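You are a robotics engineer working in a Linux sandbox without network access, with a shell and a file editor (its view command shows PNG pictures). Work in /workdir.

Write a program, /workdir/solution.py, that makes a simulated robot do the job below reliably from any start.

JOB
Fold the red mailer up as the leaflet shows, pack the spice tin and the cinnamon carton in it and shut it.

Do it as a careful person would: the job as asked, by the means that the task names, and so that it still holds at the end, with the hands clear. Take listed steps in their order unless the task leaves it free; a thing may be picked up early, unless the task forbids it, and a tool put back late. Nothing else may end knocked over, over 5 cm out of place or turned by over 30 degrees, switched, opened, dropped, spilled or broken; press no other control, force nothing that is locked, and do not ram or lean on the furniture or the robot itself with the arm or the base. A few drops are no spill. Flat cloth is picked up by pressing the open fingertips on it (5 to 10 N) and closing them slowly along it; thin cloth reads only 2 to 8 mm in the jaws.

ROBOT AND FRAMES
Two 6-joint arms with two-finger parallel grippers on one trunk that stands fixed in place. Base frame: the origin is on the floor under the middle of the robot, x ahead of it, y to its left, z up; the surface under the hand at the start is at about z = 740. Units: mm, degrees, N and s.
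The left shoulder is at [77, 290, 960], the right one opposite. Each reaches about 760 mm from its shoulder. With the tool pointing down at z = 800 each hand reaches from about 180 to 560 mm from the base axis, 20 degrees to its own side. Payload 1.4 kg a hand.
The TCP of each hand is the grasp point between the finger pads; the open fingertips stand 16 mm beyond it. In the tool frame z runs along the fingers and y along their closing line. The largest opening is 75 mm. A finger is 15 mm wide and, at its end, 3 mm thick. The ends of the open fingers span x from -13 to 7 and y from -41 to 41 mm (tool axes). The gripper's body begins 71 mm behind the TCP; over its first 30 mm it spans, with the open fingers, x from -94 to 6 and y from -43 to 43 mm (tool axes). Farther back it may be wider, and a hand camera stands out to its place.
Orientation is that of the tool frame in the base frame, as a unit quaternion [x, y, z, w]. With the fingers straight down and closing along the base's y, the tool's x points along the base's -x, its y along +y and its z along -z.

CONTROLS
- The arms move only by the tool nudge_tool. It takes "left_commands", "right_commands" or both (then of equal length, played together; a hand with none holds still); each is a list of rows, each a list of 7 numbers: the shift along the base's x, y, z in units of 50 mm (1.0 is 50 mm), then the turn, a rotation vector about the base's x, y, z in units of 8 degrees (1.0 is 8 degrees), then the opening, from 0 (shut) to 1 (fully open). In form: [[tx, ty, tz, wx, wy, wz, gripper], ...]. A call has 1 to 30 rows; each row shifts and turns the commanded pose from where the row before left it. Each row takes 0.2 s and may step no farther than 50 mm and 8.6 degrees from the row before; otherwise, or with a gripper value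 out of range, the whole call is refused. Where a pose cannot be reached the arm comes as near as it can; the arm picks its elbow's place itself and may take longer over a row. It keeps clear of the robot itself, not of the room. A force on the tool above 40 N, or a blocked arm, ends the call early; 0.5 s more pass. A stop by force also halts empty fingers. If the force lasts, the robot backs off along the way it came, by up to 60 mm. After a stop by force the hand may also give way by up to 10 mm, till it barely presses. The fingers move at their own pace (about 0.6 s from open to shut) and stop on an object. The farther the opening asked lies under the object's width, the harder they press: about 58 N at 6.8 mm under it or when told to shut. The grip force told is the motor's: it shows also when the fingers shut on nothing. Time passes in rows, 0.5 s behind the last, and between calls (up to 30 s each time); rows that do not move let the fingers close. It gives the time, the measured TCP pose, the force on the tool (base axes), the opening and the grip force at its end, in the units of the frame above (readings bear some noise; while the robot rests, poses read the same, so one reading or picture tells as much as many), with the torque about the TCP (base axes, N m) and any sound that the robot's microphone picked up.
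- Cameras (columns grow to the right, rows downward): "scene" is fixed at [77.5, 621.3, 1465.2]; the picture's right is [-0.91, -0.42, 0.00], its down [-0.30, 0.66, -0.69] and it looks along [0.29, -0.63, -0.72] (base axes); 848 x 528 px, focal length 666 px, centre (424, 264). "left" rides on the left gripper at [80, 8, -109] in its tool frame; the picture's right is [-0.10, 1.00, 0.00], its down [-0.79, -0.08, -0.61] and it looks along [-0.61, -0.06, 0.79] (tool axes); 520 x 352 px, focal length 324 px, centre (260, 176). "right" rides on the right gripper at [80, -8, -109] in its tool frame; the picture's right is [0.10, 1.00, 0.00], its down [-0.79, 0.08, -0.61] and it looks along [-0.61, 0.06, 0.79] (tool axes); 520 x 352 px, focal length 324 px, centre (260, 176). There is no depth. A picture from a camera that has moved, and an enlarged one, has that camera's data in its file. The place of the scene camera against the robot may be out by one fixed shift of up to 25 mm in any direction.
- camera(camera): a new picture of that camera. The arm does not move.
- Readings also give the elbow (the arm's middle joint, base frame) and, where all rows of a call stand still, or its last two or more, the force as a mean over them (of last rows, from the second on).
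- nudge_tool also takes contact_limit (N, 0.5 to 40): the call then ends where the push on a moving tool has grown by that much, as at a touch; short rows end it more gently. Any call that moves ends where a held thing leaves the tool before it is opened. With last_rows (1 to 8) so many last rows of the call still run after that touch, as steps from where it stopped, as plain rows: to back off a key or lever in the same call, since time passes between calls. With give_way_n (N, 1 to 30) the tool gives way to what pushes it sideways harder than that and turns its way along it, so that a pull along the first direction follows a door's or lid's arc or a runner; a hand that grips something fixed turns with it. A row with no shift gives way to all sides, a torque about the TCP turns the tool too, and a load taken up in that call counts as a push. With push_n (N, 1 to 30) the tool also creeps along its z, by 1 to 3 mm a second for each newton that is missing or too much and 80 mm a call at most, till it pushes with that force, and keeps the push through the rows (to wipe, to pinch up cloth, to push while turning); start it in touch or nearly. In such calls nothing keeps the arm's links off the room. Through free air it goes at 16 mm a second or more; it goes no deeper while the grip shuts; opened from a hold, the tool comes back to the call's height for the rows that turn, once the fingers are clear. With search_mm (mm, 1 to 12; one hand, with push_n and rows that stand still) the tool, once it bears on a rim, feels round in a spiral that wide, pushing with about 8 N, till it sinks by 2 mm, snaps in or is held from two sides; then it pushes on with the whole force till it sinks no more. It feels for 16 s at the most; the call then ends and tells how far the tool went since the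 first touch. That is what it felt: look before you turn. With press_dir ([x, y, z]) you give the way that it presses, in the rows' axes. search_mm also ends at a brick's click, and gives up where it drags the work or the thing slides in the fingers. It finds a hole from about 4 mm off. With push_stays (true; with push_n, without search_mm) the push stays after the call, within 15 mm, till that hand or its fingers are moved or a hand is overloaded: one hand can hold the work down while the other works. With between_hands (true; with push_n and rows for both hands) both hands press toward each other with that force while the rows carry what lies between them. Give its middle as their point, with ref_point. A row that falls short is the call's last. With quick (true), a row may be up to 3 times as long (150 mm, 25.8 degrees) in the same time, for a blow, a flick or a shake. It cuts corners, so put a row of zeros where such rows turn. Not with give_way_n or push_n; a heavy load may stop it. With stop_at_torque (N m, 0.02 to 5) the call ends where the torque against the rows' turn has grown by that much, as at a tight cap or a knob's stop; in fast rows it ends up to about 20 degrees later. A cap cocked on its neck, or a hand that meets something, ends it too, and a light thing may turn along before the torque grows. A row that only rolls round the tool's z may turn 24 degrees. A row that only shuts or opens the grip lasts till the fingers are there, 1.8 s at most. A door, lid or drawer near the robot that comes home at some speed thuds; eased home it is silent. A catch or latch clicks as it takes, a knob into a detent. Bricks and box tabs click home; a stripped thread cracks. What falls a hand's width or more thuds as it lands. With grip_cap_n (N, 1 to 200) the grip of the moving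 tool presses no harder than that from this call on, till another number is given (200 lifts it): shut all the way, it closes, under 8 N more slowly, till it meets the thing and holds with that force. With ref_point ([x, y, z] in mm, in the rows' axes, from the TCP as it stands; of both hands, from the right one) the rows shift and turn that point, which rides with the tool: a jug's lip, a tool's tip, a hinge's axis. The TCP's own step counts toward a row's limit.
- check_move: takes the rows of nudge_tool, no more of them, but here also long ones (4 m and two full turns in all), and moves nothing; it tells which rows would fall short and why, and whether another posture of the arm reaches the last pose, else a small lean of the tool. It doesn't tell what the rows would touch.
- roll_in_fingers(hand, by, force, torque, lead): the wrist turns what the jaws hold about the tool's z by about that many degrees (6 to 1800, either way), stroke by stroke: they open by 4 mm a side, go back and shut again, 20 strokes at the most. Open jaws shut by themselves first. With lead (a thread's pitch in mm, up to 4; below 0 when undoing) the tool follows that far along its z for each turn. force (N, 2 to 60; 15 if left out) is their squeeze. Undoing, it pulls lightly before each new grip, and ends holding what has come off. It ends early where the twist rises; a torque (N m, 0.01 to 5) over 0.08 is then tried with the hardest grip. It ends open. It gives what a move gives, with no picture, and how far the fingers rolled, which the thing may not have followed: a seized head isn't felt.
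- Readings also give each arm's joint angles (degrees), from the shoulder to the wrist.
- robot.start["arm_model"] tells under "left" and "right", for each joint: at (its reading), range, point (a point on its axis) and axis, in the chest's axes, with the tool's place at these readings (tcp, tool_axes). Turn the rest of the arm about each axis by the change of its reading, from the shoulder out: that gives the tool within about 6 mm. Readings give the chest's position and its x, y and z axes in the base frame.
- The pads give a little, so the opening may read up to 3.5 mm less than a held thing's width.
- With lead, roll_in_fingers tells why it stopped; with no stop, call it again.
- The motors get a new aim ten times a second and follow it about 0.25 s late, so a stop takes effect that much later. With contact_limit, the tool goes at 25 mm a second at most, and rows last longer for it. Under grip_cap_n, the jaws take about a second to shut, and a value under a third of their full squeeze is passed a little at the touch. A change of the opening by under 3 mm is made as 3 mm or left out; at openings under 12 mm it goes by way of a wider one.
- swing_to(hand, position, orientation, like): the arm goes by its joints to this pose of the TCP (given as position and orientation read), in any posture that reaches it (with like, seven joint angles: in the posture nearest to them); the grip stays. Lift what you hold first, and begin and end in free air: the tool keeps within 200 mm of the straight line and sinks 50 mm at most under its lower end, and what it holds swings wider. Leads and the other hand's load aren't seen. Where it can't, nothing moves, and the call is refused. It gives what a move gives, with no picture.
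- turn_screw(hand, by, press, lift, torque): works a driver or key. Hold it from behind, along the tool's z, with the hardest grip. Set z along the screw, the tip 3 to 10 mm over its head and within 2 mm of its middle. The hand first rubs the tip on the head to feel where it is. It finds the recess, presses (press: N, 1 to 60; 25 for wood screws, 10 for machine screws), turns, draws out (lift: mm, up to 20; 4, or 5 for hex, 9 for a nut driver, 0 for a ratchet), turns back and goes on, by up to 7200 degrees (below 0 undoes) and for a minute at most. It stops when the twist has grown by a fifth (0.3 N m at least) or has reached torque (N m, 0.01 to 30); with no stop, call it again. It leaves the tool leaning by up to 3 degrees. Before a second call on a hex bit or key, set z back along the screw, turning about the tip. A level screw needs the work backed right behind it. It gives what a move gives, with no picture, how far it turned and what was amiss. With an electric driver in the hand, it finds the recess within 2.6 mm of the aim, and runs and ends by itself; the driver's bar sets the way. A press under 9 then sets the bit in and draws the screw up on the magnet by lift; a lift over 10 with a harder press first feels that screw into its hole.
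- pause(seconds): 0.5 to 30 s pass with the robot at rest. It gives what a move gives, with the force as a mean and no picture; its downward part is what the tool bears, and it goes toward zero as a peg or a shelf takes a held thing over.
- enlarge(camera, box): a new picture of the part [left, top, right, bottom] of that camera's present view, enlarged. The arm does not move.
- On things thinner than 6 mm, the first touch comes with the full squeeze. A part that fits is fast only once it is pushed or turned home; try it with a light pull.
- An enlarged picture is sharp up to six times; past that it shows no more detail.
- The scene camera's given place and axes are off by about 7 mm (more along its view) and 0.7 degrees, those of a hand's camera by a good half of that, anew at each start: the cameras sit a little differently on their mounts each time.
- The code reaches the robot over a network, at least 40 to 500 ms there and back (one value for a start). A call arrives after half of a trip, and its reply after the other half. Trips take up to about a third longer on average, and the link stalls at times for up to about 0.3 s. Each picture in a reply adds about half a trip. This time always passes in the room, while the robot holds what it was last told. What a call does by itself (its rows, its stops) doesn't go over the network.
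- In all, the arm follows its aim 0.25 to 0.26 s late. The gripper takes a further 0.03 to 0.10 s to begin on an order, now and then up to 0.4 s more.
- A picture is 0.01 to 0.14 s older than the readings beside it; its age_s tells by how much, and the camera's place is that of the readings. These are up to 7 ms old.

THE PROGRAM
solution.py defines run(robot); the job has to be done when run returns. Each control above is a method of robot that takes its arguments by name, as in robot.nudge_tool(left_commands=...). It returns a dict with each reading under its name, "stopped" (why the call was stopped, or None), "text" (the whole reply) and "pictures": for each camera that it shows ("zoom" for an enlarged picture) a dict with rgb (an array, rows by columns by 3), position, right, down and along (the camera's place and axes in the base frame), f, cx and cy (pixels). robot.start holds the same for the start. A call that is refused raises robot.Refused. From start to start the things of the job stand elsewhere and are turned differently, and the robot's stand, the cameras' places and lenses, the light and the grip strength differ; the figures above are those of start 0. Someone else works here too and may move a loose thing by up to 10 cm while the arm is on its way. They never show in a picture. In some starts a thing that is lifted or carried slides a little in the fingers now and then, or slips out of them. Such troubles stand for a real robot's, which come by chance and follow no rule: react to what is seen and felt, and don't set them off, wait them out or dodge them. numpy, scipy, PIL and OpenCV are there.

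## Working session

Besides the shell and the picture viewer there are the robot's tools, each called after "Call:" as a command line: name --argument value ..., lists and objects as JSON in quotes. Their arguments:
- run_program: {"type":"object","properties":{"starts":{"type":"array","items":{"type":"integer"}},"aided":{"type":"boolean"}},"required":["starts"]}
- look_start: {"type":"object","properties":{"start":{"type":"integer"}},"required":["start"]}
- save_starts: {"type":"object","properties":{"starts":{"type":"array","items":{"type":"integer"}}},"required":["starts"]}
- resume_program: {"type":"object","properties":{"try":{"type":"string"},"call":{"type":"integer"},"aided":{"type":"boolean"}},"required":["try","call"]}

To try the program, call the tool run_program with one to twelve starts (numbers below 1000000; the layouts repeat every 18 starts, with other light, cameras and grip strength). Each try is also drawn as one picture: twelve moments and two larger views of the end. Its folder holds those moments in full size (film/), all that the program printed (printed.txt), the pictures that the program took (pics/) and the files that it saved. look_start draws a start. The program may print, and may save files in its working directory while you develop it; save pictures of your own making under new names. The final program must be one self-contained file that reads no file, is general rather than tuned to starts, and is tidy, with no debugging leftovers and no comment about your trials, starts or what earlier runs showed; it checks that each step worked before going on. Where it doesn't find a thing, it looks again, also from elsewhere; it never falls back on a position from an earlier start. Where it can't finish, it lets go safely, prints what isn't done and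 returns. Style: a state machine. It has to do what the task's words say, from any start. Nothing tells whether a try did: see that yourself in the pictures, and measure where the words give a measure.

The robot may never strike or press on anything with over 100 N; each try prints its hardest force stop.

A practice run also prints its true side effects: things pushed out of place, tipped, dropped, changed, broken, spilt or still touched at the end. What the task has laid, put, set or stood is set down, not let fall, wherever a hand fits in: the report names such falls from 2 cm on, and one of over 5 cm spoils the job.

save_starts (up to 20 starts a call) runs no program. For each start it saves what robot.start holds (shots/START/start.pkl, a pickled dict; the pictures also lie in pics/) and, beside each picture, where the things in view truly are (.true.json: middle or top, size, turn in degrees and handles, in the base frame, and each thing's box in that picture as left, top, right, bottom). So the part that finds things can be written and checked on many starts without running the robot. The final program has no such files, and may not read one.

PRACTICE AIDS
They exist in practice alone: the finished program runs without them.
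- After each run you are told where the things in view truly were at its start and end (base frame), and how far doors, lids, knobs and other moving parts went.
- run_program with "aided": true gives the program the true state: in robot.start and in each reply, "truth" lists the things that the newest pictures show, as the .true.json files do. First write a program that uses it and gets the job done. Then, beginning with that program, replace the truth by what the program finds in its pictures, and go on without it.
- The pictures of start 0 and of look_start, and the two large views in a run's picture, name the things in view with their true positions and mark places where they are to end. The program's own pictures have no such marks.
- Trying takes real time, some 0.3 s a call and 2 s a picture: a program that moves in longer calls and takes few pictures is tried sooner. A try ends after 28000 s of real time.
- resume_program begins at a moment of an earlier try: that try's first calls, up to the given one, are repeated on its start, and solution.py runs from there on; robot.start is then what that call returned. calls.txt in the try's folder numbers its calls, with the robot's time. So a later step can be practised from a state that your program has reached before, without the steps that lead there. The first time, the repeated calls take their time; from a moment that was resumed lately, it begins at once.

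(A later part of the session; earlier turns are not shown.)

```bash
cd /workdir; cat src/d_hands.py
```

```text
# ---------------------------------------------------------------- hand poses
# Poses in the mailer's frame are written for the left hand; `sided` mirrors them for the right.

BENCH = vec(385, 0, 0)
FLIP = np.diag([1.0, -1, 1, 1])
SETTING_TIME = 4


def sided(hand, T):
    return T if hand == "left" else FLIP @ T @ FLIP


def flat_hand(lean, swing=0.0, forward=0.0):
    """Fingers closing along v and camera to the front; tipped to the front, leant out, then swung round to the front."""
    return rot(Z, swing) @ rot(X, -lean) @ rot(Y, -forward) @ DOWN


def edge_hand(lean, forward=0.0):
    """Fingers closing along u and camera to the side; leant out to the side, then to the front."""
    return rot(Y, -forward) @ rot(X, -lean) @ frame(-Z, Y)


def overhand(lean):
    """Like edge_hand, but with the camera on the inner side, where the fingers have their straight edge."""
    return edge_hand(lean) @ rot(Z, 180)


def tip_at(point, rotation, tip=TIP):
    return pose(np.asarray(point, float) - rotation @ tip, rotation)


def finger(rotation, direction, opening=OPEN):
    """The tip, in the tool's frame, of the finger that lies farther in this direction."""
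    return TIP + np.sign(rotation[:, 1] @ direction) * opening / 2 * Y


def standing(u, v, rotation):
    """The pose with the fingertips' lower corner on the card."""
    return tip_at((u, v, CARD), rotation, vec(0.5 - 5.5 * np.sign(rotation[2, 0]), 0, TIP[2]))


def front_hold(angle, radius=26):
    """The pose that pinches the front wall, standing at this angle, with the fingertips this far from its crease."""
    return about(vec(-HALF_DEPTH, 0, CARD / 2), Y, angle - 90) @ tip_at((-HALF_DEPTH, 58, radius), edge_hand(30))


def astride(v, z, lean, opening=SHUT):
    """The pose for work on a side wall, given by where the inner fingertip is."""
    rotation = flat_hand(lean, 0, 22)
    return tip_at((-22, v, z), rotation, finger(rotation, -Y, opening))


def upright_by(angle):
    """The direction that is tipped by this angle from straight up toward the front."""
    return vec(-sin(angle), 0, cos(angle))


def on_lid(angle, radius, v, out=CARD / 2):
    """A point on the outside of the lid, lowered by this angle, this far from its hinge."""
    return vec(HALF_DEPTH, v, HEIGHT + CARD / 2) + radius * upright_by(angle) + out * upright_by(angle - 90)


def raised(T, height):
    return pose(height * Z) @ T


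def backed(T, distance):
    """The pose drawn back along the fingers."""
    return T @ pose(-distance * Z)


def down(newtons):
    return -newtons * Z


def laid(place, height=0.0):
    return pose((*place[:2], TABLE + height), rot(Z, place[2]))


def grasp(lean):
    """The pose, in a pack's frame, that holds it across its middle, leaning toward the camera's side."""
    return tip_at((0, 0, 11), flat_hand(0, 0, lean))


def clear_of_lid(u):
    """How far a hand that reaches into the mailer at u has to lean to the front for its wrist to clear the upright lid."""
    return np.degrees(np.arcsin(np.clip((u + 28) / 190, 0, 0.5)))


def bearing(hand, place):
    """The direction, in degrees, in which this arm reaches out to a place."""
    return np.degrees(np.arctan2(place[1] - SIGN[hand] * 300, place[0] - 60))


def nearer_hand(place):
    return "left" if place[1] > 0 else "right"


def easiest(options, ease, enough=10):
    """The first option that is easy enough, or else the one that comes nearest to that."""
    return max(options, key=lambda option: min(ease(option), enough))


def wing_reach(place):
    """With the flat blank at this place: the hand nearer to a wing, how far it tips back to prise it, and the room left."""
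    def ease(tip_back):
        return min(room(hand, laid(place) @ sided(hand, tip_at((190, 110, 12), flat_hand(-rock, 0, tip_back)))) for rock in (0, 22))

    hand = min(HANDS, key=lambda side: np.linalg.norm(apply(laid(place), (190, SIGN[side] * 143, 0))[:2] - (77, SIGN[side] * 290)))
    return hand, easiest((5, 12, 20), ease, 6), max(map(ease, (5, 12, 20)))


def handiness(place):
    """Above 0 where the flat blank has a wing within reach and leaves both hands room in front of the trunk."""
    return min(wing_reach(place)[2] - 5, (place[0] - 215 * abs(sin(place[2])) - 230) / 2)


# ---------------------------------------------------------------- moves and looks that the steps share

class Hands:
    def __init__(self, robot):
        self.rig = Rig(robot)
        self.holder = self.load = None
        self.last_seen, self.set_in = {}, set()

    @property
    def belief(self):
        return self.rig.belief

    def angle(self, crease):
        return self.belief.angles[crease]

    def at(self, hand, T):
        return self.belief.box @ sided(hand, T)

    def towards(self, hand, direction):
        return self.belief.box[:3, :3] @ (vec(1, SIGN[hand], 1) * direction)

    def room(self, hand, *poses):
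        return min(room(hand, self.at(hand, T)) for T in poses)

    def unturned(self, hand):
        """The turn that takes most of the mailer's heading out of a hand's pose."""
        return rot(Z, -0.6 * SIGN[hand] * self.belief.place[2])

    def is_at(self, place, shift, turn):
        miss = self.belief.place - place
        return np.hypot(*miss[:2]) < shift and abs(miss[2]) < turn

    def has_card(self, hand):
        return 0.8 < self.rig.width(hand) < 8

    def go(self, hand, *poses, **options):
        return self.rig.path(hand).to(*[self.at(hand, T) for T in poses], **options)

    def swing(self, hand, goal, **options):
        """The path to a pose in the base frame that rolls the wrist the way its joint can go."""
        path = self.rig.path(hand)
        start = path.last[0]
        _, _, axes, angles = arm_posture(hand, start)
        roll = arm_posture(hand, goal)[3][5] - angles[5]
        if abs(roll) > 110:
            path.to(pose((start + goal)[:3, 3] / 2, rot(axes[5], roll / 2) @ start[:3, :3]), **options)
        return path.to(goal, **options)

    def press(self, hand, T, newtons, grip=SHUT):
        """The path that comes down gently on the card at T and presses on it."""
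        return (self.go(hand, raised(T, 70), grip=grip).to(self.at(hand, raised(T, 12)))
                .to(self.at(hand, raised(T, -2)), step=5).to(self.at(hand, T), push=down(newtons)))

    def braced(self, path):
        """Plays one hand's path while the other, which holds the mailer, counters its sideways push."""
        T, opening, force = self.rig.row[OTHER[path.hand]]
        rows = [(T, opening, force * Z - push * (1, 1, 0)) for _, _, push in path.rows]
        self.rig.run(path, Path(OTHER[path.hand], rows[-1], rows))

    def rise(self, hand, height):
        path = self.rig.path(hand)
        return path.to(path.last[0]).to(raised(path.last[0], height))

    def let_go(self, hand):
        """Opens a hand a little and draws it back along its fingers, then up."""
        rig = self.rig
        rig.relax(hand, rig.row[hand][1])
        start = rig.row[hand][0]
        rig.try_run(rig.path(hand).stay(0.4).stay(0.6, grip=min(rig.width(hand) + 14, OPEN)), grip_cap_n=200)
        if start[2, 3] < TABLE + 190:
            ways = [[backed(start, back), raised(backed(start, back), up)] for back in (70, 35, 0) for up in (90, 50, 20)]
            rig.try_run(rig.path(hand).to(*easiest(ways, lambda way: min(room(hand, T) for T in way), 2), step=20))

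    # ------------------------------------------------------------ the mailer

    def lookout(self, hand):
        return tip_at((0, 215, 160), self.unturned(hand) @ edge_hand(4))

    def measure(self, views, shift, expected):
        """Fits the mailer's place and the creases named, each given as (expected, least, most). Tells if it fits."""
        belief, before = self.belief, (self.belief.state.copy(), self.belief.cov.copy())
        creases = {name.replace("_", " "): angles for name, angles in expected.items()}
        for name, (angle, _, _) in creases.items():
            belief.expect_angle(name, angle, 5)
        belief.expect_place(belief.place, min(shift, 40), min(shift / 3, 10))
        if shift > 40:
            belief.expect_place(belief.search_place(views, belief.place, shift, 54), 40, 10)
        for _ in range(2 if creases else 1):
            if 8 < shift <= 40:
                belief.expect_place(belief.search_place(views, belief.place, 42, 18), 6, 2)
            for name, (_, least, most) in creases.items():
                belief.scan_angle(views, name, np.arange(least, most + 1, 4.0))
        fits = [belief.fit(view, belief.search_place([view], belief.place, 42, 6) if shift > 40 else None) for view in views]
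        if any(share > 0.6 and count > 25 for share, count in fits):
            return True
        belief.state, belief.cov = before
        for view in views:
            belief.aim_view(view)
        return False

    def inspect(self, hands=HANDS, shift=6, **expected):
        views = [self.rig.look(hand) for hand in hands]
        require(self.measure(views, shift, expected) or self.measure(views, 30, expected), "the mailer is not where it should be")

    def look_over(self, **options):
        self.rig.run(*[self.swing(hand, self.at(hand, self.lookout(hand)), grip=SHUT) for hand in HANDS])
        self.inspect(**options)

    def look_at_lid(self, **expected):
        self.rig.run(*[self.go(hand, tip_at((10, 150, 230), edge_hand(22)), grip=OPEN) for hand in HANDS])
        self.inspect(shift=12, **expected)

    def overview(self, x=340, y=140, yaw=0):
        """Takes both hands high over the table and gives their pictures."""
        rig = self.rig
        rig.run(*[self.swing(hand, pose((x, SIGN[hand] * y, 1000), flat_hand(0, SIGN[hand] * yaw)), grip=OPEN) for hand in HANDS])
        for hand in HANDS:
            if np.linalg.norm(rig.lag(hand)) > 12:
                rig.restart(hand, OPEN)
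        return [rig.look(hand) for hand in HANDS]

    def find_mailer(self, **expected):
        for viewpoint in ((340, 140), (290, 150, -20), (330, 260, -60)):
            if self.measure(self.overview(*viewpoint) + [self.rig.look("scene")], 224, expected):
                return
        raise Snag("the mailer is nowhere to be seen")

    def hold_front(self, hand, angle=86):
        """Pinches the front wall upright and presses the mailer down on the bench; the other hand then lets go of it."""
        rig, belief, before = self.rig, self.belief, self.holder
        if before == hand:
            return
        first = min(self.angle("front"), angle)
        rig.run(self.go(hand, pose(80 * upright_by(90 - first)) @ front_hold(first), grip=40)
                .to(self.at(hand, front_hold(first)), step=25).stay(1.0, grip=SHUT))
        require(self.has_card(hand), "the front wall is not in the jaws")
        if before is None and not (first > 80 and self.is_at(BENCH, 12, 3)):
            rig.run(self.go(hand, front_hold(angle), push=down(4)))
            belief.expect_place(BENCH, 8, 3)
            belief.expect_angle("front", angle, 0.5)
            rig.run(self.go(hand, front_hold(angle), push=down(3), step=10, turn=3))
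        rig.run(self.go(hand, front_hold(angle), push=down(18)))
        self.release_front()
        self.holder = hand

    def release_front(self):
        if self.holder:
            path, self.holder = self.rig.path(self.holder), None
            self.rig.run(path.to(path.last[0]).stay(0.6, grip=40).to(raised(path.last[0], 80)))

    def prise(self, hand, flap, edge, outward, camera_side, tip_back, most):
        """One open finger pins the card, the other pinches a flat flap's edge and rocks it up; it stays a little raised."""
        rig, gap = self.rig, 6
        upright = rot(np.cross(Z, camera_side), tip_back) @ frame(-Z, camera_side)
        pin, bite = edge + (gap - OPEN) * outward + CARD * Z, OPEN - gap

        def rocked(angle, opening=OPEN):
            return tip_at(pin, rot(np.cross(outward, Z), angle) @ upright, finger(upright, -outward, opening) + 4 * X)

        def pinching(angle, opening):
            return trim @ self.at(hand, rocked(angle, opening))

        def settle(first):
            """Rocks the hand from this angle until the pinning finger takes the load from the one on the table."""
            rig.run(rig.path(hand).to(raised(pinching(first, OPEN), 10), step=8).to(raised(pinching(first, OPEN), 3), step=5))
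            for angle in np.arange(first, 2.5):
                rig.run(rig.path(hand).to(pinching(angle, OPEN), step=5, push=down(12)).stay(0.2))
                if np.cross(self.towards(hand, outward), Z) @ rig.reading[hand + "_ft_torque"] < -0.1:
                    break
            return settle(first - 4) if angle == first > -12 else angle

        most = next((a for a in range(most, 16, -4) if self.room(hand, rocked(a)) > 5), 16)
        rig.run(self.go(hand, raised(rocked(0), 100), raised(rocked(0), 60), grip=OPEN))
        self.inspect([hand], 8)
        level = -2
        for attempt in range(5):
            if self.angle(flap) > (7 if attempt else 14):
                return
            rig.run(self.go(hand, raised(rocked(level - 3), 14), step=25))
            trim = pose(rig.lag(hand) * (1, 1, 0))
            level = settle(level - 3.5)
            for start, angle in ((level - 0.5, 20), (level, most)):
                rig.try_run(rig.path(hand).to(pinching(start, OPEN), push=down(18)).to(pinching(start, bite), push=down(18), grip=bite - 3)
                            .stay(0.6).stay(1.0, grip=bite - 22), grip_cap_n=11)
                rig.try_run(rig.path(hand).to(pinching(start + 4, bite), push=down(18), turn=2)
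                            .to(pinching(angle, bite - angle / 8), push=down(18)).stay(0.2))
                rig.try_run(rig.path(hand).stay(0.4, grip=OPEN).to(pinching(angle / 2, OPEN), push=down(6)))
            rig.run(self.rise(hand, 15).to(self.at(hand, raised(rocked(0), 60))), grip_cap_n=200)
            self.inspect([hand], 4, **{flap: (9, 0, 60)})
        require(self.angle(flap) > 7, f"the {flap} does not come off the table")

    def take_wing(self, hand, beside):
        """Pinches a wing of the upright lid, while the other hand plays the path beside."""
        hold = self.wing_hold(self.angle("back"), min(self.angle(hand + " wing"), 20))
        self.rig.run(self.go(hand, pose((-50, 30, 0)) @ backed(hold, 60), backed(hold, 60), grip=OPEN), beside)
        self.rig.run(self.go(hand, hold, step=25).stay(1.0, grip=SHUT))
        require(self.has_card(hand), "the lid's wing is not in the jaws")
        return hold

    def wing_hold(self, back, wing):
        poses = panel_poses({"back": back, "lid": self.angle("lid"), "left wing": wing})
        return poses["left wing"] @ tip_at((188, 108, CARD / 2), rot(Y, 90) @ edge_hand(50))

    def leave_wing(self, hand, hold):
        outside = backed(hold, 60)
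        self.rig.run(self.rig.path(hand).stay(0.4, grip=OPEN).to(self.at(hand, outside), self.at(hand, pose((-60, 30, 0)) @ outside)))

    # ------------------------------------------------------------ the packs

    def stand_by(self, hand):
        return self.swing(hand, pose((350, SIGN[hand] * 270, 930), flat_hand(0, -SIGN[hand] * 45)), grip=OPEN)

    def in_mailer(self, place):
        """A pack's place in the mailer's frame."""
        u, v, _ = apply(inv(self.belief.box), (*place[:2], TABLE))
        return vec(u, v, (place[2] - self.belief.place[2]) % 180)

    def is_inside(self, place):
        return self.angle("front") > 80 and (abs(self.in_mailer(place)[:2]) < (HALF_DEPTH, HALF_WIDTH)).all()

    def grip_for(self, hand, place):
        """How best to take a pack: the place with its heading turned to suit the wrist, the lean, and the room left."""
        def ease(option):
            hold = laid(option[0]) @ grasp(option[1])
            return min(room(hand, hold), room(hand, raised(hold, 45)), 12 + option[1])

        options = [(vec(*place[:2], place[2] + turn), lean) for lean in (14, 22, 8, 30, 0, -10) for turn in (0, 180)]
        best = easiest(options, ease)
        return (*best, ease(best))

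    def close_look(self, hand, ware, place):
        """Brings a hand's camera over a place and gives what it sees of the pack."""
        if self.is_inside(place):
            self.rig.run(self.go(hand, self.lookout(hand), tip_at((-10, 52, 145), edge_hand(1, 7)), grip=OPEN))
            view = self.rig.look(hand)
            self.rig.run(self.go(hand, self.lookout(hand)))
            self.measure([view], 6, {})
            return ware.sight(view, inside=True)
        turned, lean, _ = self.grip_for(hand, place)
        headings = (turned[2], bearing(hand, place), bearing(hand, place) - SIGN[hand] * 60)
        viewpoints = [laid((*place[:2], heading)) @ grasp(tilt) @ pose((back, 0, -105))
                      for back in (50, 100, 150) for heading in headings for tilt in (min(lean, 14), 20, -10)]
        viewpoint = easiest(viewpoints, lambda T: room(hand, T), 6)
        self.rig.run(self.swing(hand, viewpoint, grip=OPEN))
        return ware.sight(self.rig.look(hand))

    def clues(self, ware):
        """Places where the pack may be: where it was last, then what ever more pictures show."""
        if ware.name in self.last_seen:
            yield self.last_seen[ware.name]
        for viewpoint in ((330, 330), (340, 200, 50), (290, 150, -20), (300, 400, -50)):
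            views = self.overview(*viewpoint) + [self.rig.look("scene")]
            for place, misfit in sorted((ware.sight(view) for view in views), key=lambda sighting: sighting[1]):
                if place is not None:
                    yield place

    def find(self, ware):
        """The pack's place as a hand's camera sees it from close by, and that hand."""
        for place in self.clues(ware):
            for _ in range(3):
                if not (170 < place[0] < 760 and abs(place[1]) < 680):
                    break
                aim, hand = place, nearer_hand(place)
                place, misfit = self.close_look(hand, ware, aim)
                if place is None:
                    break
                if misfit < (6 if self.is_inside(place) else 2.5) and np.linalg.norm((place - aim)[:2]) < 45:
                    self.last_seen[ware.name] = place
                    return place, hand
        raise Snag(f"the {ware.name} is nowhere to be seen")

    def rake(self, hand, place):
        """Presses shut fingertips on a pack that is out of reach and draws it nearer. Gives where it should then be."""
        way = -vec(cos(bearing(hand, place)), sin(bearing(hand, place)), 0)
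        distance = easiest(range(30, 121, 15), lambda far: self.grip_for(hand, place + far * way)[2], 14)
        touches = [laid((*place[:2], bearing(hand, place))) @ tip_at((0, 0, Ware.THICK), flat_hand(-SIGN[hand] * lean, -SIGN[hand] * 90))
                   for lean in (20, 35, 50, 60)]
        touch = easiest(touches, lambda T: min(room(hand, T), room(hand, raised(T, 40))))
        drawn = pose(distance * way) @ touch
        self.rig.run(self.swing(hand, raised(touch, 40), grip=SHUT).to(raised(touch, 8), step=15).to(touch, step=4, push=down(5))
                     .to(drawn, step=8, push=down(5) + 2 * way).stay(0.2).to(raised(drawn, 50), step=15))
        return place + distance * way

    def fetch(self, ware):
        """Finds a pack and, where it lies too far out, draws it within reach. Gives its place and the hand to take it."""
        for _ in range(4):
            place, hand = self.find(ware)
            if place[0] < 450 or self.is_inside(place) or self.grip_for(hand, place)[2] > 4:
                return place, hand
            self.last_seen[ware.name] = self.rake(hand, place)
        raise Snag(f"the {ware.name} is out of reach")

    def has_ware(self, hand, ware):
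        return abs(self.rig.width(hand) - ware.width) < 7

    def take(self, hand, ware, hold, opening=OPEN):
        """Shuts the jaws on a pack at this pose of the base frame and lifts it a little."""
        rig = self.rig
        self.set_in.discard(ware.name)
        rig.run(self.swing(hand, backed(hold, 45), grip=opening).to(hold, step=10))
        require(rig.lag(hand)[2] > -8, f"a finger came down on the {ware.name}")
        rig.run(rig.path(hand).stay(1.4, grip=SHUT), grip_cap_n=20)
        self.load = (hand, ware, hold)
        self.carry(rig.path(hand).to(raised(hold, 22), step=10))

    def carry(self, path):
        hand, ware, _ = self.load
        try:
            self.rig.run(path, carrying=True)
        finally:
            tool = self.rig.tool(hand)
            self.last_seen[ware.name] = vec(*tool[:2, 3], np.degrees(np.arctan2(-tool[0, 1], tool[1, 1])))
        require(self.has_ware(hand, ware), f"the {ware.name} is not in the jaws")

    def set_down(self, T, spread):
        """Lowers the pack until it bears, opens the jaws by this much and draws them out along the fingers."""
        rig, (hand, ware, _) = self.rig, self.load
        self.carry(rig.path(hand).to(T, step=5, push=down(3)).stay(0.4))
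        require(rig.lag(hand)[2] > -16, f"the {ware.name} came down on something")
        self.load = None
        rig.run(rig.path(hand).stay(0.8, grip=rig.width(hand) + spread).to(backed(T, 25), step=8).to(backed(T, 70), step=15), grip_cap_n=200)

    def put_back(self):
        """Returns a pack that is still in the jaws to where it was taken from."""
        if self.load and self.has_ware(*self.load[:2]):
            hand, _, hold = self.load
            self.rig.relax(hand, SHUT)
            over = [raised(T, TABLE + 115 - T[2, 3]) for T in (self.rig.tool(hand), hold)]
            self.carry(self.rig.path(hand).to(*over, raised(hold, 12), step=20))
            self.set_down(hold, 12)
        self.load = None
```

```bash
cd /workdir; cat src/c_motion.py src/b_wares.py; cat dev/harness.py dev/tr.sh
```

```text
# ---------------------------------------------------------------- moving the arms

class Snag(Exception):
    """A step did not go as planned."""


def require(condition, otherwise):
    if not condition:
        raise Snag(otherwise)


STIFFNESS = vec(80, 80, 80, 20, 15, 10)
FRICTION = vec(0.12, 0.5, 0.4, 0.2, 0.28, 0.2)
OPEN, SHUT = 75.0, 0.0
TIP = vec(2, 0, 16)


def row_size(a, b):
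    return vec(np.linalg.norm(b[:3, 3] - a[:3, 3]), np.linalg.norm(turn_between(a, b)))


class Path:
    """Rows for one hand: the true pose wanted, the opening, and the force that the fingertips are to exert."""

    def __init__(self, hand, last, rows=()):
        self.hand, self.last, self.rows = hand, last, list(rows)

    def to(self, *poses, step=42, turn=7.5, grip=None, push=(0, 0, 0)):
        for goal in poses:
            start, opening, force = self.last
            count = int(np.ceil(max(*row_size(start, goal) / (step, turn), np.linalg.norm(force - push) / 4, 1)))
            self.rows += [(blend(start, goal, share), opening if grip is None else grip, force + share * (push - force))
                          for share in np.arange(1, count + 1) / count]
            self.last = self.rows[-1]
        return self

    def stay(self, seconds, grip=None):
        self.last = (self.last[0], self.last[1] if grip is None else grip, self.last[2])
        self.rows += [self.last] * int(round(seconds / 0.2))
        return self


class Rig:
    """The two arms and their cameras, driven in true poses."""

    def __init__(self, robot):
        self.robot, self.reading = robot, dict(robot.start)
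        self.belief = Belief({hand: inv(self.read(hand)) @ self.view(hand).told for hand in HANDS})
        self.aim, self.row, self.sense, self.clicks = {}, {}, {}, 0
        for hand in HANDS:
            self.restart(hand, self.width(hand))

    def restart(self, hand, opening):
        """Takes the motors' aim to be where the hand stands, as it is at the start and after a stop."""
        self.aim[hand], self.sense[hand] = self.read(hand), np.zeros(6)
        self.relax(hand, opening)

    def relax(self, hand, opening):
        """Lets the next path begin where the hand stands, with no force."""
        self.row[hand] = (self.tool(hand), opening, np.zeros(3))

    def call(self, control, **arguments):
        reply = getattr(self.robot, control)(**arguments)
        self.clicks += str(reply.get("heard")).count("click")
        self.reading.update(reply)
        return reply

    def read(self, hand):
        return pose(self.reading[hand + "_position"], Rotation.from_quat(self.reading[hand + "_orientation"]).as_matrix())

    def tool(self, hand):
        return self.belief.true_tool(hand, self.read(hand))

    def width(self, hand):
        return self.reading[hand + "_gripper_width"]

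    def lag(self, hand):
        """From where the fingertips are to where they should be."""
        return apply(self.row[hand][0], TIP) - apply(self.tool(hand), TIP)

    def view(self, camera):
        return View(camera, self.reading["pictures"][camera])

    def look(self, camera):
        self.call("camera", camera=camera)
        view = self.view(camera)
        self.belief.aim_view(view)
        return view

    def path(self, hand):
        return Path(hand, self.row[hand])

    def aims(self, hand, rows):
        """The motors' aims for these rows: offset so that the soft joints overcome their friction and exert the force."""
        aims, sense = [], self.sense[hand]
        before = arm_posture(hand, self.belief.reading_for(hand, self.row[hand][0]))[3]
        for goal, _, force in rows:
            aim = self.belief.reading_for(hand, goal)
            _, points, axes, angles = arm_posture(hand, aim)
            sense, before = np.clip(sense + (angles - before) / 0.35, -1, 1), angles
            torques = (axes * np.cross(apply(aim, TIP) - points, force)).sum(1) / 1000
            for point, axis, offset in reversed(list(zip(points, axes, np.degrees(torques / STIFFNESS) + FRICTION * sense))):
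                aim = about(point, axis, offset) @ aim
            if arm_posture(hand, aim)[0] < -7:
                raise Snag(f"the {hand} hand cannot reach {np.round(goal[:3, 3])}")
            aims.append((aim, sense))
        return aims

    def steps(self, rows):
        """The rows cut into steps that nudge_tool takes: for each the number of its row and the aims at its end."""
        plans = {hand: self.aims(hand, rows[hand]) for hand in rows}
        steps, before = [], dict(self.aim)
        for number in range(len(next(iter(rows.values())))):
            aims = {hand: plans[hand][number][0] for hand in rows}
            parts = 1 + int(max(np.max(row_size(before[hand], aims[hand]) / (49.5, 8.5)) for hand in rows))
            steps += [(number, {hand: blend(before[hand], aims[hand], part / parts) for hand in rows})
                      for part in range(1, parts + 1)]
            before = aims
        return steps, plans

    def send(self, steps, rows, options):
        """One call of nudge_tool. Gives its reply, and how many of the steps it began."""
        before, commands = dict(self.aim), {hand: [] for hand in rows}
        for number, aims in steps:
            for hand, aim in aims.items():
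                commands[hand].append([*(aim - before[hand])[:3, 3] / 50, *turn_between(before[hand], aim) / 8,
                                       rows[hand][number][1] / OPEN])
            before = aims
        reply = self.call("nudge_tool", **{hand + "_commands": np.array(commands[hand]).tolist() for hand in rows}, **options)
        short = {hand: str(reply[key]) for key in reply for hand in rows if key.startswith(hand + " hand out of reach")}
        row = re.search(r"row (\d+)", reply["stopped"] or "".join(short.values()))
        count = min(int(row[1]), len(steps)) if row else len(steps)
        before = steps[count - 2][1] if count > 1 else dict(self.aim)
        number, aims = steps[count - 1]
        self.aim.update(aims)
        self.row.update({hand: rows[hand][number] for hand in rows})
        for hand, text in short.items():
            missing = vec(*re.search(r"short by ([\d.]+) mm and ([\d.]+) deg", text).groups())
            shares = 1 - np.minimum(missing / (row_size(before[hand], aims[hand]) + 1e-6), 1)
            self.aim[hand] = pose(blend(before[hand], aims[hand], shares[0])[:3, 3], blend(before[hand], aims[hand], shares[1])[:3, :3])
            goal = [aims[hand] for row, aims in steps if row == number][-1]
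            if (row_size(self.aim[hand], goal) > (16, 10)).any():
                raise Snag(f"the {hand} hand falls short: {text}")
        return reply, count

    def run(self, *paths, carrying=False, **options):
        """Plays the paths together. Card that springs out of the jaws is no reason to stop; a lost load is."""
        length = max(len(path.rows) for path in paths)
        rows = {path.hand: path.rows + [path.last] * (length - len(path.rows)) for path in paths}
        while length:
            steps, plans = self.steps(rows)
            reply, count = self.send(steps[:30], rows, options)
            done = steps[count - 1][0] + 1
            self.sense.update({hand: plans[hand][done - 1][1] for hand in rows})
            if count < len(steps) and count == 30:
                done = steps[count][0]
            if reply["stopped"]:
                done -= 1
                rows = {hand: rows.get(hand, [self.row[hand]] * length) for hand in HANDS}
                for hand in HANDS:
                    self.restart(hand, self.row[hand][1])
                if carrying or "held thing" not in reply["stopped"]:
                    raise Snag(f"a move ended early: {reply['stopped']}")
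            rows, length = {hand: rest[done:] for hand, rest in rows.items()}, length - done

    def try_run(self, path, **options):
        """Plays a path that may well end early; the other hand then takes up its hold again."""
        hold = self.path(OTHER[path.hand]).stay(0.2)
        try:
            self.run(path, **options)
        except Snag:
            self.run(hold)

    def wait(self, seconds):
        self.call("pause", seconds=seconds)


# ---------------------------------------------------------------- the tin and the carton

def greenness(rgb):
    return (rgb[..., 1] - rgb[..., 0]) / (rgb[..., 1] + rgb[..., 0] + 14)


def yellowness(rgb):
    return (rgb[..., :2].min(-1) - rgb[..., 2]) / (rgb[..., 1] + rgb[..., 2] + 14)


class Ware:
    """A flat pack with a coloured rim. Its place is x, y and the heading of its long side.

    The levels tell how far its tint lies above the table's, everywhere and at its best: on the table, and in the mailer.
    """

    THICK = 20.0
    SPOKES = np.array([(cos(a), sin(a)) for a in range(0, 360, 10)]).T

    def __init__(self, name, length, width, chamfer, tint, levels):
        self.name, self.length, self.width, self.tint, self.levels = name, length, width, tint, levels
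        half = [(length / 2, width / 2 - chamfer), (length / 2 - chamfer, width / 2)]
        self.outline = np.array(mirrored(half + [(-u, v) for u, v in half[::-1]]))

    def solid(self, place, floor=0.0):
        return apply(pose((*place[:2], TABLE + floor), rot(Z, place[2])), slab(self.outline, 0, self.THICK))

    def clearance(self, place, rectangles):
        rim = self.solid(place)[0]
        rim = np.vstack([rim, (rim + np.roll(rim, 1, 0)) / 2])
        return min((abs(apply(inv(T), rim)[:, :2] - middle) - half).max(1).min() for T, middle, half in rectangles)

    def patches(self, view, inside):
        """The pixels of each patch in the picture that has this pack's colour and about its size."""
        tint, (weak, strong) = self.tint(view.smooth), self.levels[inside]
        tint = tint - np.percentile(tint[view.card < 0], 85)
        count, labels = cv2.connectedComponents(cv2.morphologyEx(np.uint8(tint > weak), cv2.MORPH_CLOSE, np.ones((5, 5))))
        for label in np.flatnonzero(np.bincount(labels[tint > strong], minlength=count) > 25):
            pixels = np.argwhere(labels == label)[:, ::-1] + 0.5
            sides = cv2.minAreaRect(np.float32(view.on_level(pixels, TABLE + self.THICK)[:, :2]))[1]
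            if 0.45 < max(sides) / self.length < 1.7 and min(sides) > 12:
                yield pixels

    def match(self, view, pixels, floor):
        """The place where the pack's outline fits this patch best, and the mean misfit in mm."""
        middle, sides, heading = cv2.minAreaRect(np.float32(view.on_level(pixels, TABLE + floor + 0.7 * self.THICK)[:, :2]))
        reach = (pixels @ self.SPOKES).max(0)
        scale = np.linalg.norm(vec(*middle, TABLE) - view.pose[:3, 3]) / view.f

        def misfit(place):
            return scale * ((view.pixel(self.solid(place, floor).reshape(-1, 3)) @ self.SPOKES).max(0) - reach)

        best = min((least_squares(misfit, (*middle, heading + turn), loss="soft_l1") for turn in (0, 90)), key=lambda fit: fit.cost)
        return best.x, abs(best.fun).mean()

    def sight(self, view, inside=False):
        """The best match in the picture; with a great misfit the pack is partly hidden."""
        matches = [self.match(view, pixels, CARD * inside) for pixels in self.patches(view, inside)]
        return min(matches, key=lambda match: match[1], default=(None, np.inf))


CARTON = Ware("cinnamon carton", 110, 44, 1, greenness, ((0.06, 0.11), (-0.13, 0.07)))
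TIN = Ware("spice tin", 85, 52, 3, yellowness, ((0.12, 0.22), (0.24, 0.32)))
WARES = (CARTON, TIN)
import pickle,base64,zlib,traceback
np.set_printoptions(precision=1,suppress=True,linewidth=200)
class Dev:
    """wraps the robot: counts calls, keeps truth, writes trace"""
    def __init__(s,robot):
        s.robot=robot;s.start=robot.start;s.Refused=robot.Refused;s.n=0;s.truth={};s.t=open('trace.txt','w');s.snaps={};s.job=None;s.note(robot.start);s.pics=[]
    def note(s,r):
        for t in r.get('truth',[]): s.truth[t['name'].replace('red mailer ','')]=t
    def angles(s):
        if 'red mailer' not in s.truth: return ''
        ab=lambda n:''.join(w[0] for w in n.split()).upper() if ' ' in n else n
        m=s.truth['red mailer']
        return f"[{m['centre'][0]:.0f} {m['centre'][1]:.0f} {m['centre'][2]:.0f} {m['yaw']+90:.0f} t{m['tilt']}] "+s.changed()
    def changed(s):
        ab=lambda n:''.join(w[0] for w in n.split()).upper() if ' ' in n else n
        out=[];old=s.__dict__.setdefault('shown',{})
        for n,t in sorted(s.truth.items()):
            if 'now' in t and abs(t['now']-old.get(n,0))>1.4: out.append(f"{ab(n)}={t['now']:.0f}");old[n]=t['now']
            if n in('spice tin','cinnamon carton'):
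                c=np.r_[t['centre'],t['yaw'],t['tilt']]
                if abs(c-old.get(n,0)).max()>1.5:
                    m=s.truth['red mailer'];q=(c[:3]-(*m['centre'][:2],740))@rot(Z,m['yaw']+90);old[n]=c
                    out.append(f"{n.split()[1]}{c.astype(int)}"+(f"in{q.round().astype(int)}" if abs(q[:2]).max()<120 else ''))
        return ' '.join(out)
    def log(s,t):
        p=s.__dict__.pop('pending',None)
        if p:
            g=s.job.rig;Bi=inv(g.belief.box)
            for h in HANDS: p=p.replace('{LAG'+h+'}','lag%s'%np.round(g.lag(h)@Bi[:3,:3].T).astype(int))
            s.t.write(p+'\n')
        if t and '{LAG' in t: s.pending=t
        elif t: s.t.write(t+'\n')
        s.t.flush()
    def __getattr__(s,name):
        def f(**kw):
            s.log('');r=getattr(s.robot,name)(**kw);s.n+=1;s.note(r);g=s.job.rig;old=g.reading;g.reading={**old,**r};t=f"{s.n:3d} {r.get('time_s',0):5.1f} {caller() if name=='nudge_tool' else name} "
            Bi=inv(g.belief.box)
            for h in HANDS:
                if h+'_commands' in kw: t+=f"{h[0]}:{np.round(apply(Bi@g.tool(h),TIP)).astype(int)} {'{LAG'+h+'}'} F{np.round(r[h+'_wrist_force']@Bi[:3,:3].T).astype(int)} w{r[h+'_gripper_width']:.0f} "+(f"T{np.round(100*np.array(r[h+'_ft_torque'])@Bi[:3,:3].T).astype(int)} " if caller()=='settle' else '')
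            if 'camera' in kw: t+=kw['camera']+' '
            for k,v in r.items():
                if (v is not None) and not(k.startswith(('left_','right_','chest','left joints','right joints')) or k in('time_s','text','pictures','truth','arm_model','taken')): t+=f"<{k}:{str(v)[:75]}> "
            for w in('click','thud','crack','sound','hear'):
                if w in r.get('text','') and w not in t: i=r['text'].index(w);t+=f"<TEXT {r['text'][max(0,i-30):i+40]!r}> "
            s.log(t+(s.angles() if 'camera' not in kw else ''));g.reading=old
            return r
        return f
    def snap(s,state):
        j=s.job;g=j.rig
        d=dict(job={k:v for k,v in j.__dict__.items() if k not in('rig','step')},belief=g.belief.__dict__,aim=g.aim,row=g.row,sense=g.sense,clicks=g.clicks,reading={k:v for k,v in g.reading.items() if k not in('pictures','truth','text')},truth=s.truth,n=s.n,state=state)
        s.snaps[s.n]=pickle.dumps(d);pickle.dump(s.snaps,open('snaps.pkl','wb'));s.log(f'--- {state} @{s.n}')
import sys
def caller():
    f=sys._getframe(2)
    while f.f_code.co_name in('call','send','run','braced','try_run','carry'): f=f.f_back
    return f.f_code.co_name
_fit=Belief.fit
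def fit_dbg(self,view,guess=None):
    DEV.log('')
    r=_fit(self,view,guess);im=np.ascontiguousarray(view.rgb[...,::-1].astype(np.uint8))
    for sl in folded_slabs(self.box,self.angles): cv2.polylines(im,[np.round((np.clip(view.pixel(sl[1]),-2000,2000)-.5)*8).astype(np.int32)],1,(0,255,255),1,cv2.LINE_AA,3)
    cv2.imwrite(f'fit_{DEV.n:03d}_{view.camera}.jpg',im)
    DEV.log(f"    fit {r[0]:.2f}/{r[1]} {self.place} "+' '.join(f"{''.join(w[0] for w in n.split())}={a:.0f}" for n,a in self.angles.items() if abs(a)>1.5))
    return r
Belief.fit=fit_dbg
def shot(cam='scene',P=(0,0,40),half=170):
    g=DEV.job.rig
    if cam!='scene': return DEV.camera(camera=cam)
    v=View.__new__(View);v.__dict__.update(DEV.job.scene_view);P=apply(g.belief.box,P);u=v.pixel(P);w=half*v.f/((P-v.pose[:3,3])@v.pose[:3,2])
    DEV.enlarge(camera='scene',box=[int(x) for x in(max(0,u[0]-w*1.6),max(0,u[1]-w),min(848,u[0]+w*1.6),min(528,u[1]+w))])
class Halt(Exception): pass
_sight=Ware.sight
def sight_dbg(self,view,inside=False):
    r=_sight(self,view,inside);DEV.log('');t=DEV.truth.get(self.name)
    DEV.log(f"    sight {self.name[:5]} {view.camera} {r[0]} mis {r[1]:.1f}"+(f" err {r[0][:2]-t['centre'][:2]}" if t and r[0] is not None else ''))
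    return r
Ware.sight=sight_dbg
_print=print
def print(*a): DEV.log('!!! '+' '.join(map(str,a)));_print(f'@{DEV.n}',*[str(x)[:150] for x in a])
def run(robot):
    global DEV
    DEV=Dev(robot)
    if RESUME:
        d=pickle.loads(zlib.decompress(base64.b64decode(RESUME)));job=Job.__new__(Job)
        job.__dict__.update(holder=None,load=None,last_seen={},set_in=set(),visits=dict.fromkeys(STEPS,0),near_edge=d['job'].get('table_edge',200),far_edge=600,creased=True);d['job'].pop('bench',None);job.__dict__.update(d['job']);job.visits={**dict.fromkeys(STEPS,0),**job.visits}
        g=job.rig=Rig.__new__(Rig);g.robot=DEV;g.reading=d['reading'];g.aim,g.row,g.sense=d['aim'],d['row'],d['sense'];g.clicks=d.get('clicks',0);g.belief=Belief.__new__(Belief);g.belief.__dict__.update(d['belief'])
        DEV.truth=d['truth'];DEV.n=d['n'];job.state=BEGIN or d['state'];job.visits[job.state]=max(job.visits[job.state]-1,0)
    else:
        job=Job(DEV);v=job.rig.view('scene');v.rgb=v.smooth=v.card=None;job.scene_view=v.__dict__
    DEV.job=job
    step=job.step
    def traced():
        DEV.snap(job.state)
        if job.state in STOP or job.visits[job.state]>MAXV+2*job.state.startswith(('pack','prise')): raise Halt
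        return step()
    job.step=traced
    try: job.work()
    except Halt: pass
    except Exception: DEV.log(traceback.format_exc());_print(traceback.format_exc().strip().splitlines()[-1][:160], "in", [f.name for f in traceback.extract_tb(sys.exc_info()[2])][3:])
    DEV.log('--- end');again={k:v for k,v in job.visits.items() if v>1+(k in('pack_tin','pack_carton'))+(k=='pack_tin')}
    if again: _print('again',again)
MAXV=3
#!/bin/bash
# tr.sh RUN [from-call] [to-call] [width]
cd /workdir; [ "$1" = last ] && r=$(ls -d runs/* | tail -1) || r=$(ls -d runs/$1 runs/$1* 2>/dev/null | head -1)
python3 - $r ${2:-0} ${3:-9999} ${4:-170} <<'P'
import sys,re
r,a,b,w=sys.argv[1],*map(int,sys.argv[2:]);n=0
for l in open(r+'/trace.txt'):
    m=re.match(r' *(\d+) +[\d.]+ (.*)',l)
    if m: n=int(m[1]);l=f'{n} {m[2]}'
    if not a<=n<=b or re.search(r' camera \w+ *(<.*)?$',l) or l.startswith('  File'): continue
    l=re.sub(r' +',' ',re.sub(r'\[ +','[',l.strip()));l=re.sub(r' [lr](fe|be|o|t|i)=(90|89|91)','',l).replace(' 741 ',' ').replace(' t0]',']');l=re.sub(r'<stops so far[^>]*> ?','',l)
    print(l[:w])
P
```

```bash
cd /workdir; dev/tr.sh 073_start2 0 30 200; ls runs/073_start2/pics | head -30
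```

```text
--- survey @0
1 overview l:[335 140 242] lag[3 0 2] F[-3 2 -2] w75 r:[337 -140 244] lag[1 0 0] F[-6 -3 -5] w75 [276 40 21] carton[405 -292 750 107 0] tin[394 360 750 -165 0]
4 overview l:[-44 140 242] lag[2 0 2] F[-3 1 -2] w75 r:[-42 -140 244] lag[0 0 0] F[-4 -2 -3] w75 [276 40 21]
fit 1.00/140 [269.8 38.1 19.4]
fit 1.00/102 [274.8 37.8 20.8]
fit 1.00/228 [275.1 38.3 20.7]
--- clear_way @7
8 overview l:[149 259 243] lag[3 -5 2] F[2 -1 1] w75 r:[-81 -364 243] lag[1 0 1] F[4 0 2] w75 [276 40 21]
sight cinna left None mis inf
sight cinna right [404.7 -294.6 106.6] mis 1.6 err [-0.3 -2.6]
sight cinna scene None mis inf
12 close_look r:[0 -387 122] lag[1 -1 1] F[1 0 1] w75 [276 40 21]
sight cinna right [402.2 -292.7 106.9] mis 4.1 err [-2.8 -0.7]
14 close_look r:[0 -385 121] lag[0 0 2] F[1 0 -1] w75 [276 40 21]
sight cinna right [402.2 -292.6 106.7] mis 4.1 err [-2.8 -0.6]
16 close_look r:[-1 -386 121] lag[1 0 2] F[3 -1 1] w75 [276 40 21]
sight cinna right [402.2 -293. 106.7] mis 4.0 err [-2.8 -1. ]
18 overview l:[114 130 245] lag[2 -2 -1] F[-2 1 -1] w75 r:[-25 -245 245] lag[1 1 -1] F[3 0 1] w75 [276 40 21]
sight cinna left None mis inf
sight cinna right [403.3 -297.2 106.8] mis 1.8 err [-1.7 -5.2]
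sight cinna scene None mis inf
22 close_look r:[-3 -390 123] lag[2 0 0] F[3 0 0] w75 [276 40 21]
sight cinna right [402.4 -294.3 106.6] mis 4.0 err [-2.6 -2.3]
24 close_look r:[-2 -388 123] lag[2 1 0] F[-1 -1 0] w75 [276 40 21]
sight cinna right [402.1 -292.7 106.8] mis 4.0 err [-2.9 -0.7]
26 close_look r:[-1 -385 123] lag[1 0 0] F[0 0 0] w75 [276 40 21]
sight cinna right [402.2 -292.5 106.6] mis 4.0 err [-2.8 -0.5]
28 overview l:[54 99 244] lag[-2 2 0] F[1 -1 1] w75 r:[-53 -183 243] lag[-1 2 1] F[0 0 -2] w75 [276 40 21]
000_left.json
000_left.png
000_right.json
000_right.png
000_scene.json
000_scene.png
002_left.json
002_left.png
003_right.json
003_right.png
005_left.json
005_left.png
006_right.json
006_right.png
007_scene.json
007_scene.png
009_left.json
009_left.png
010_right.json
010_right.png
011_scene.json
011_scene.png
013_right.json
013_right.png
015_right.json
015_right.png
018_right.json
018_right.png
021_left.json
021_left.png
```

```bash
cd /workdir; cat src/a_geometry.py | sed -n 1,177p
```

```text
import copy
import re

import cv2
import numpy as np
from scipy.optimize import least_squares
from scipy.spatial.transform import Rotation

# ---------------------------------------------------------------- geometry (mm, degrees)

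X, Y, Z = np.eye(3)
TABLE = 740.0
HANDS = ("left", "right")
SIGN = {"left": 1, "right": -1}
OTHER = {"left": "right", "right": "left"}


def vec(*values):
    return np.array(values, float)


def unit(v):
    return np.asarray(v, float) / np.linalg.norm(v)


def sin(degrees):
    return np.sin(np.radians(degrees))


def cos(degrees):
    return np.cos(np.radians(degrees))


def rot(axis, degrees):
    return cv2.Rodrigues(np.asarray(axis, float) * np.radians(degrees))[0]


def turn_between(a, b):
    """Rotation vector, in degrees, that turns pose a into pose b."""
    return Rotation.from_matrix(b[:3, :3] @ a[:3, :3].T).as_rotvec(degrees=True)


def pose(position=(0, 0, 0), rotation=np.eye(3)):
    T = np.eye(4)
    T[:3, :3], T[:3, 3] = rotation, position
    return T


def inv(T):
    return pose(-T[:3, 3] @ T[:3, :3], T[:3, :3].T)


def apply(T, points):
    return np.asarray(points, float) @ T[:3, :3].T + T[:3, 3]


def about(point, axis, degrees):
    R = rot(axis, degrees)
    return pose(point - R @ point, R)


def twist(six):
    return pose(six[:3], rot(six[3:], 1.0))


def frame(z, x):
    z = unit(z)
    x = unit(x - z * np.dot(x, z))
    return np.column_stack([x, np.cross(z, x), z])


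def blend(a, b, share):
    return pose(a[:3, 3] + share * (b[:3, 3] - a[:3, 3]), rot(turn_between(a, b), share) @ a[:3, :3])


DOWN = frame(-Z, -X)

# ---------------------------------------------------------------- the arms

JOINT_LOW = vec(-148, -88, 2, -88, 2, -118)
JOINT_HIGH = vec(173, 118, 175, 88, 178, 118)
UPPER_ARM, FOREARM, WRIST_LINK = 264.0, 252.24, 73.9


def arm_posture(hand, T):
    """For a tool pose: the room left to the nearest limit, and a point on and the axis of each joint."""
    mirror = vec(1, SIGN[hand], 1)
    x, z = T[:3, 0] * mirror, T[:3, 2] * mirror
    base = vec(60, 300, 960)
    wrist = T[:3, 3] * mirror - 166.5 * z - 44 * x
    out = unit((wrist - base) * vec(1, 1, 0))
    across = vec(-out[1], out[0], 0)
    link = unit(z - (z @ across) * across)
    normal = np.cross(link, across)
    shoulder, fore_end = base + 20 * out, wrist - WRIST_LINK * link
    r, h = (fore_end - shoulder) @ out, (fore_end - shoulder)[2]
    bend = np.arccos(np.clip((r * r + h * h - UPPER_ARM ** 2 - FOREARM ** 2) / (2 * UPPER_ARM * FOREARM), -1, 1))
    lift = np.arctan2(r, h) - np.arctan2(FOREARM * np.sin(bend), UPPER_ARM + FOREARM * np.cos(bend))
    elbow = shoulder + UPPER_ARM * (np.sin(lift) * out + np.cos(lift) * Z)
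    pitch = np.arctan2(link @ out, link[2]) % (2 * np.pi)
    bend += np.radians(13.76)
    angles = np.degrees([-np.arctan2(out[1], out[0]), lift, bend, pitch - lift - bend,
                         np.arccos(-z @ across), np.arctan2(np.cross(normal, x) @ z, -normal @ x)])
    spare = min((angles - JOINT_LOW).min(), (JOINT_HIGH - angles).min(), (505 - np.hypot(r, h)) / 2)
    points = np.array([base, shoulder, elbow, fore_end, wrist, wrist]) * mirror
    axes = np.array([-Z, across, across, across, normal, -z]) * mirror * SIGN[hand]
    return spare, points, axes, angles


HULL = np.array([(x, side * y, z) for side in (1, -1)
                 for x, y, z in ((110, 20, -103), (110, 20, -131), (-94, 43, -54), (-94, 43, -101),
                                 (6, 43, -71), (-74, 25, -195), (-14, 25, -195))])
TRUNK_FRONT, TRUNK_TOP = 158.0, 884.0


def room(hand, T):
    """How far a tool pose keeps from the arm's limits (degrees) and from the trunk's plate (2 mm to a degree)."""
    hull = apply(T, HULL)
    return min(arm_posture(hand, T)[0], np.maximum(hull[:, 0] - TRUNK_FRONT, hull[:, 2] - TRUNK_TOP).min() / 2)


# ---------------------------------------------------------------- the mailer
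# Its frame lies on the table under the middle of the floor: u toward the lid, v to the left.

CARD = 2.8
HALF_DEPTH, HALF_WIDTH, HEIGHT, LID = 59.0, 98.3, 65.0, 114.5


def mirrored(half):
    return half + [(u, -v) for u, v in half[::-1] if v]


def blank_panels():
    """name: (parent, a point of its crease, its direction away from the crease, its outline), all when flat."""
    panels = {
        "floor": (None, (0, 0), (0, 0), mirrored([(59, 98.3), (-59, 98.3)])),
        "front": ("floor", (-59, 0), (-1, 0), mirrored([(-59, 95.5), (-124, 95.5), (-124, 10), (-117, 7), (-114, 0)])),
        "back": ("floor", (59, 0), (1, 0), mirrored([(124, 95.5), (59, 95.5)])),
        "lid": ("back", (124, 0), (1, 0), mirrored([(238.5, 87.8), (124, 87.8)])),
        "tuck": ("lid", (238.5, 0), (1, 0),
                 mirrored([(296.5, 59), (294.7, 68.2), (289.5, 76), (281.7, 81.2), (272.5, 83), (238.5, 83)])),
    }
    ear = [(121.3, 95), (119.3, 125.5), (106, 150.2), (65.3, 150.2), (62, 146.7), (62, 95)]
    wing = [(231.3, 87), (211.8, 143.3), (174.5, 143.3), (160, 134.5), (148.7, 124.8), (138.5, 114.5),
            (131, 105), (127.5, 96), (127.5, 87)]
    for side, s in SIGN.items():
        for name, parent, v, outline in (
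                ("front ear", "front", 95, [(-u, v) for u, v in ear]),
                ("back ear", "back", 95, ear),
                ("wing", "lid", 87, wing),
                ("outer", "floor", 98.3, [(60.2, 98.3), (60.2, 163.4), (-60.2, 163.4), (-60.2, 98.3)]),
                ("top", side + " outer", 163.4, [(56, 163.4), (56, 170.2), (-56, 170.2), (-56, 163.4)]),
                ("inner", side + " top", 170.2, [(56, 170.2), (52.7, 233.3), (-52.7, 233.3), (-56, 170.2)])):
            panels[f"{side} {name}"] = (parent, (0, s * v), (0, s), [(a, s * b) for a, b in outline])
    return {name: (parent, vec(*crease, CARD / 2), vec(*away, 0), np.array(outline, float))
            for name, (parent, crease, away, outline) in panels.items()}


PANELS = blank_panels()
CREASES = [name for name in PANELS if name != "floor"]
CREASE_AXIS = {name: np.cross(PANELS[name][2], Z) for name in CREASES}


def panel_poses(angles):
    """Where each panel's flat coordinates lie in the mailer's frame when it is folded by these angles."""
    poses = {"floor": np.eye(4)}
    for name in CREASES:
        parent, crease = PANELS[name][:2]
        poses[name] = poses[parent] @ about(crease, CREASE_AXIS[name], angles.get(name, 0.0))
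    return poses


def slab(outline, low, high):
    return np.array([[(u, v, z) for u, v in outline] for z in (low, high)], float)


SLABS = {name: slab(panel[3], 0, CARD) for name, panel in PANELS.items()}
```

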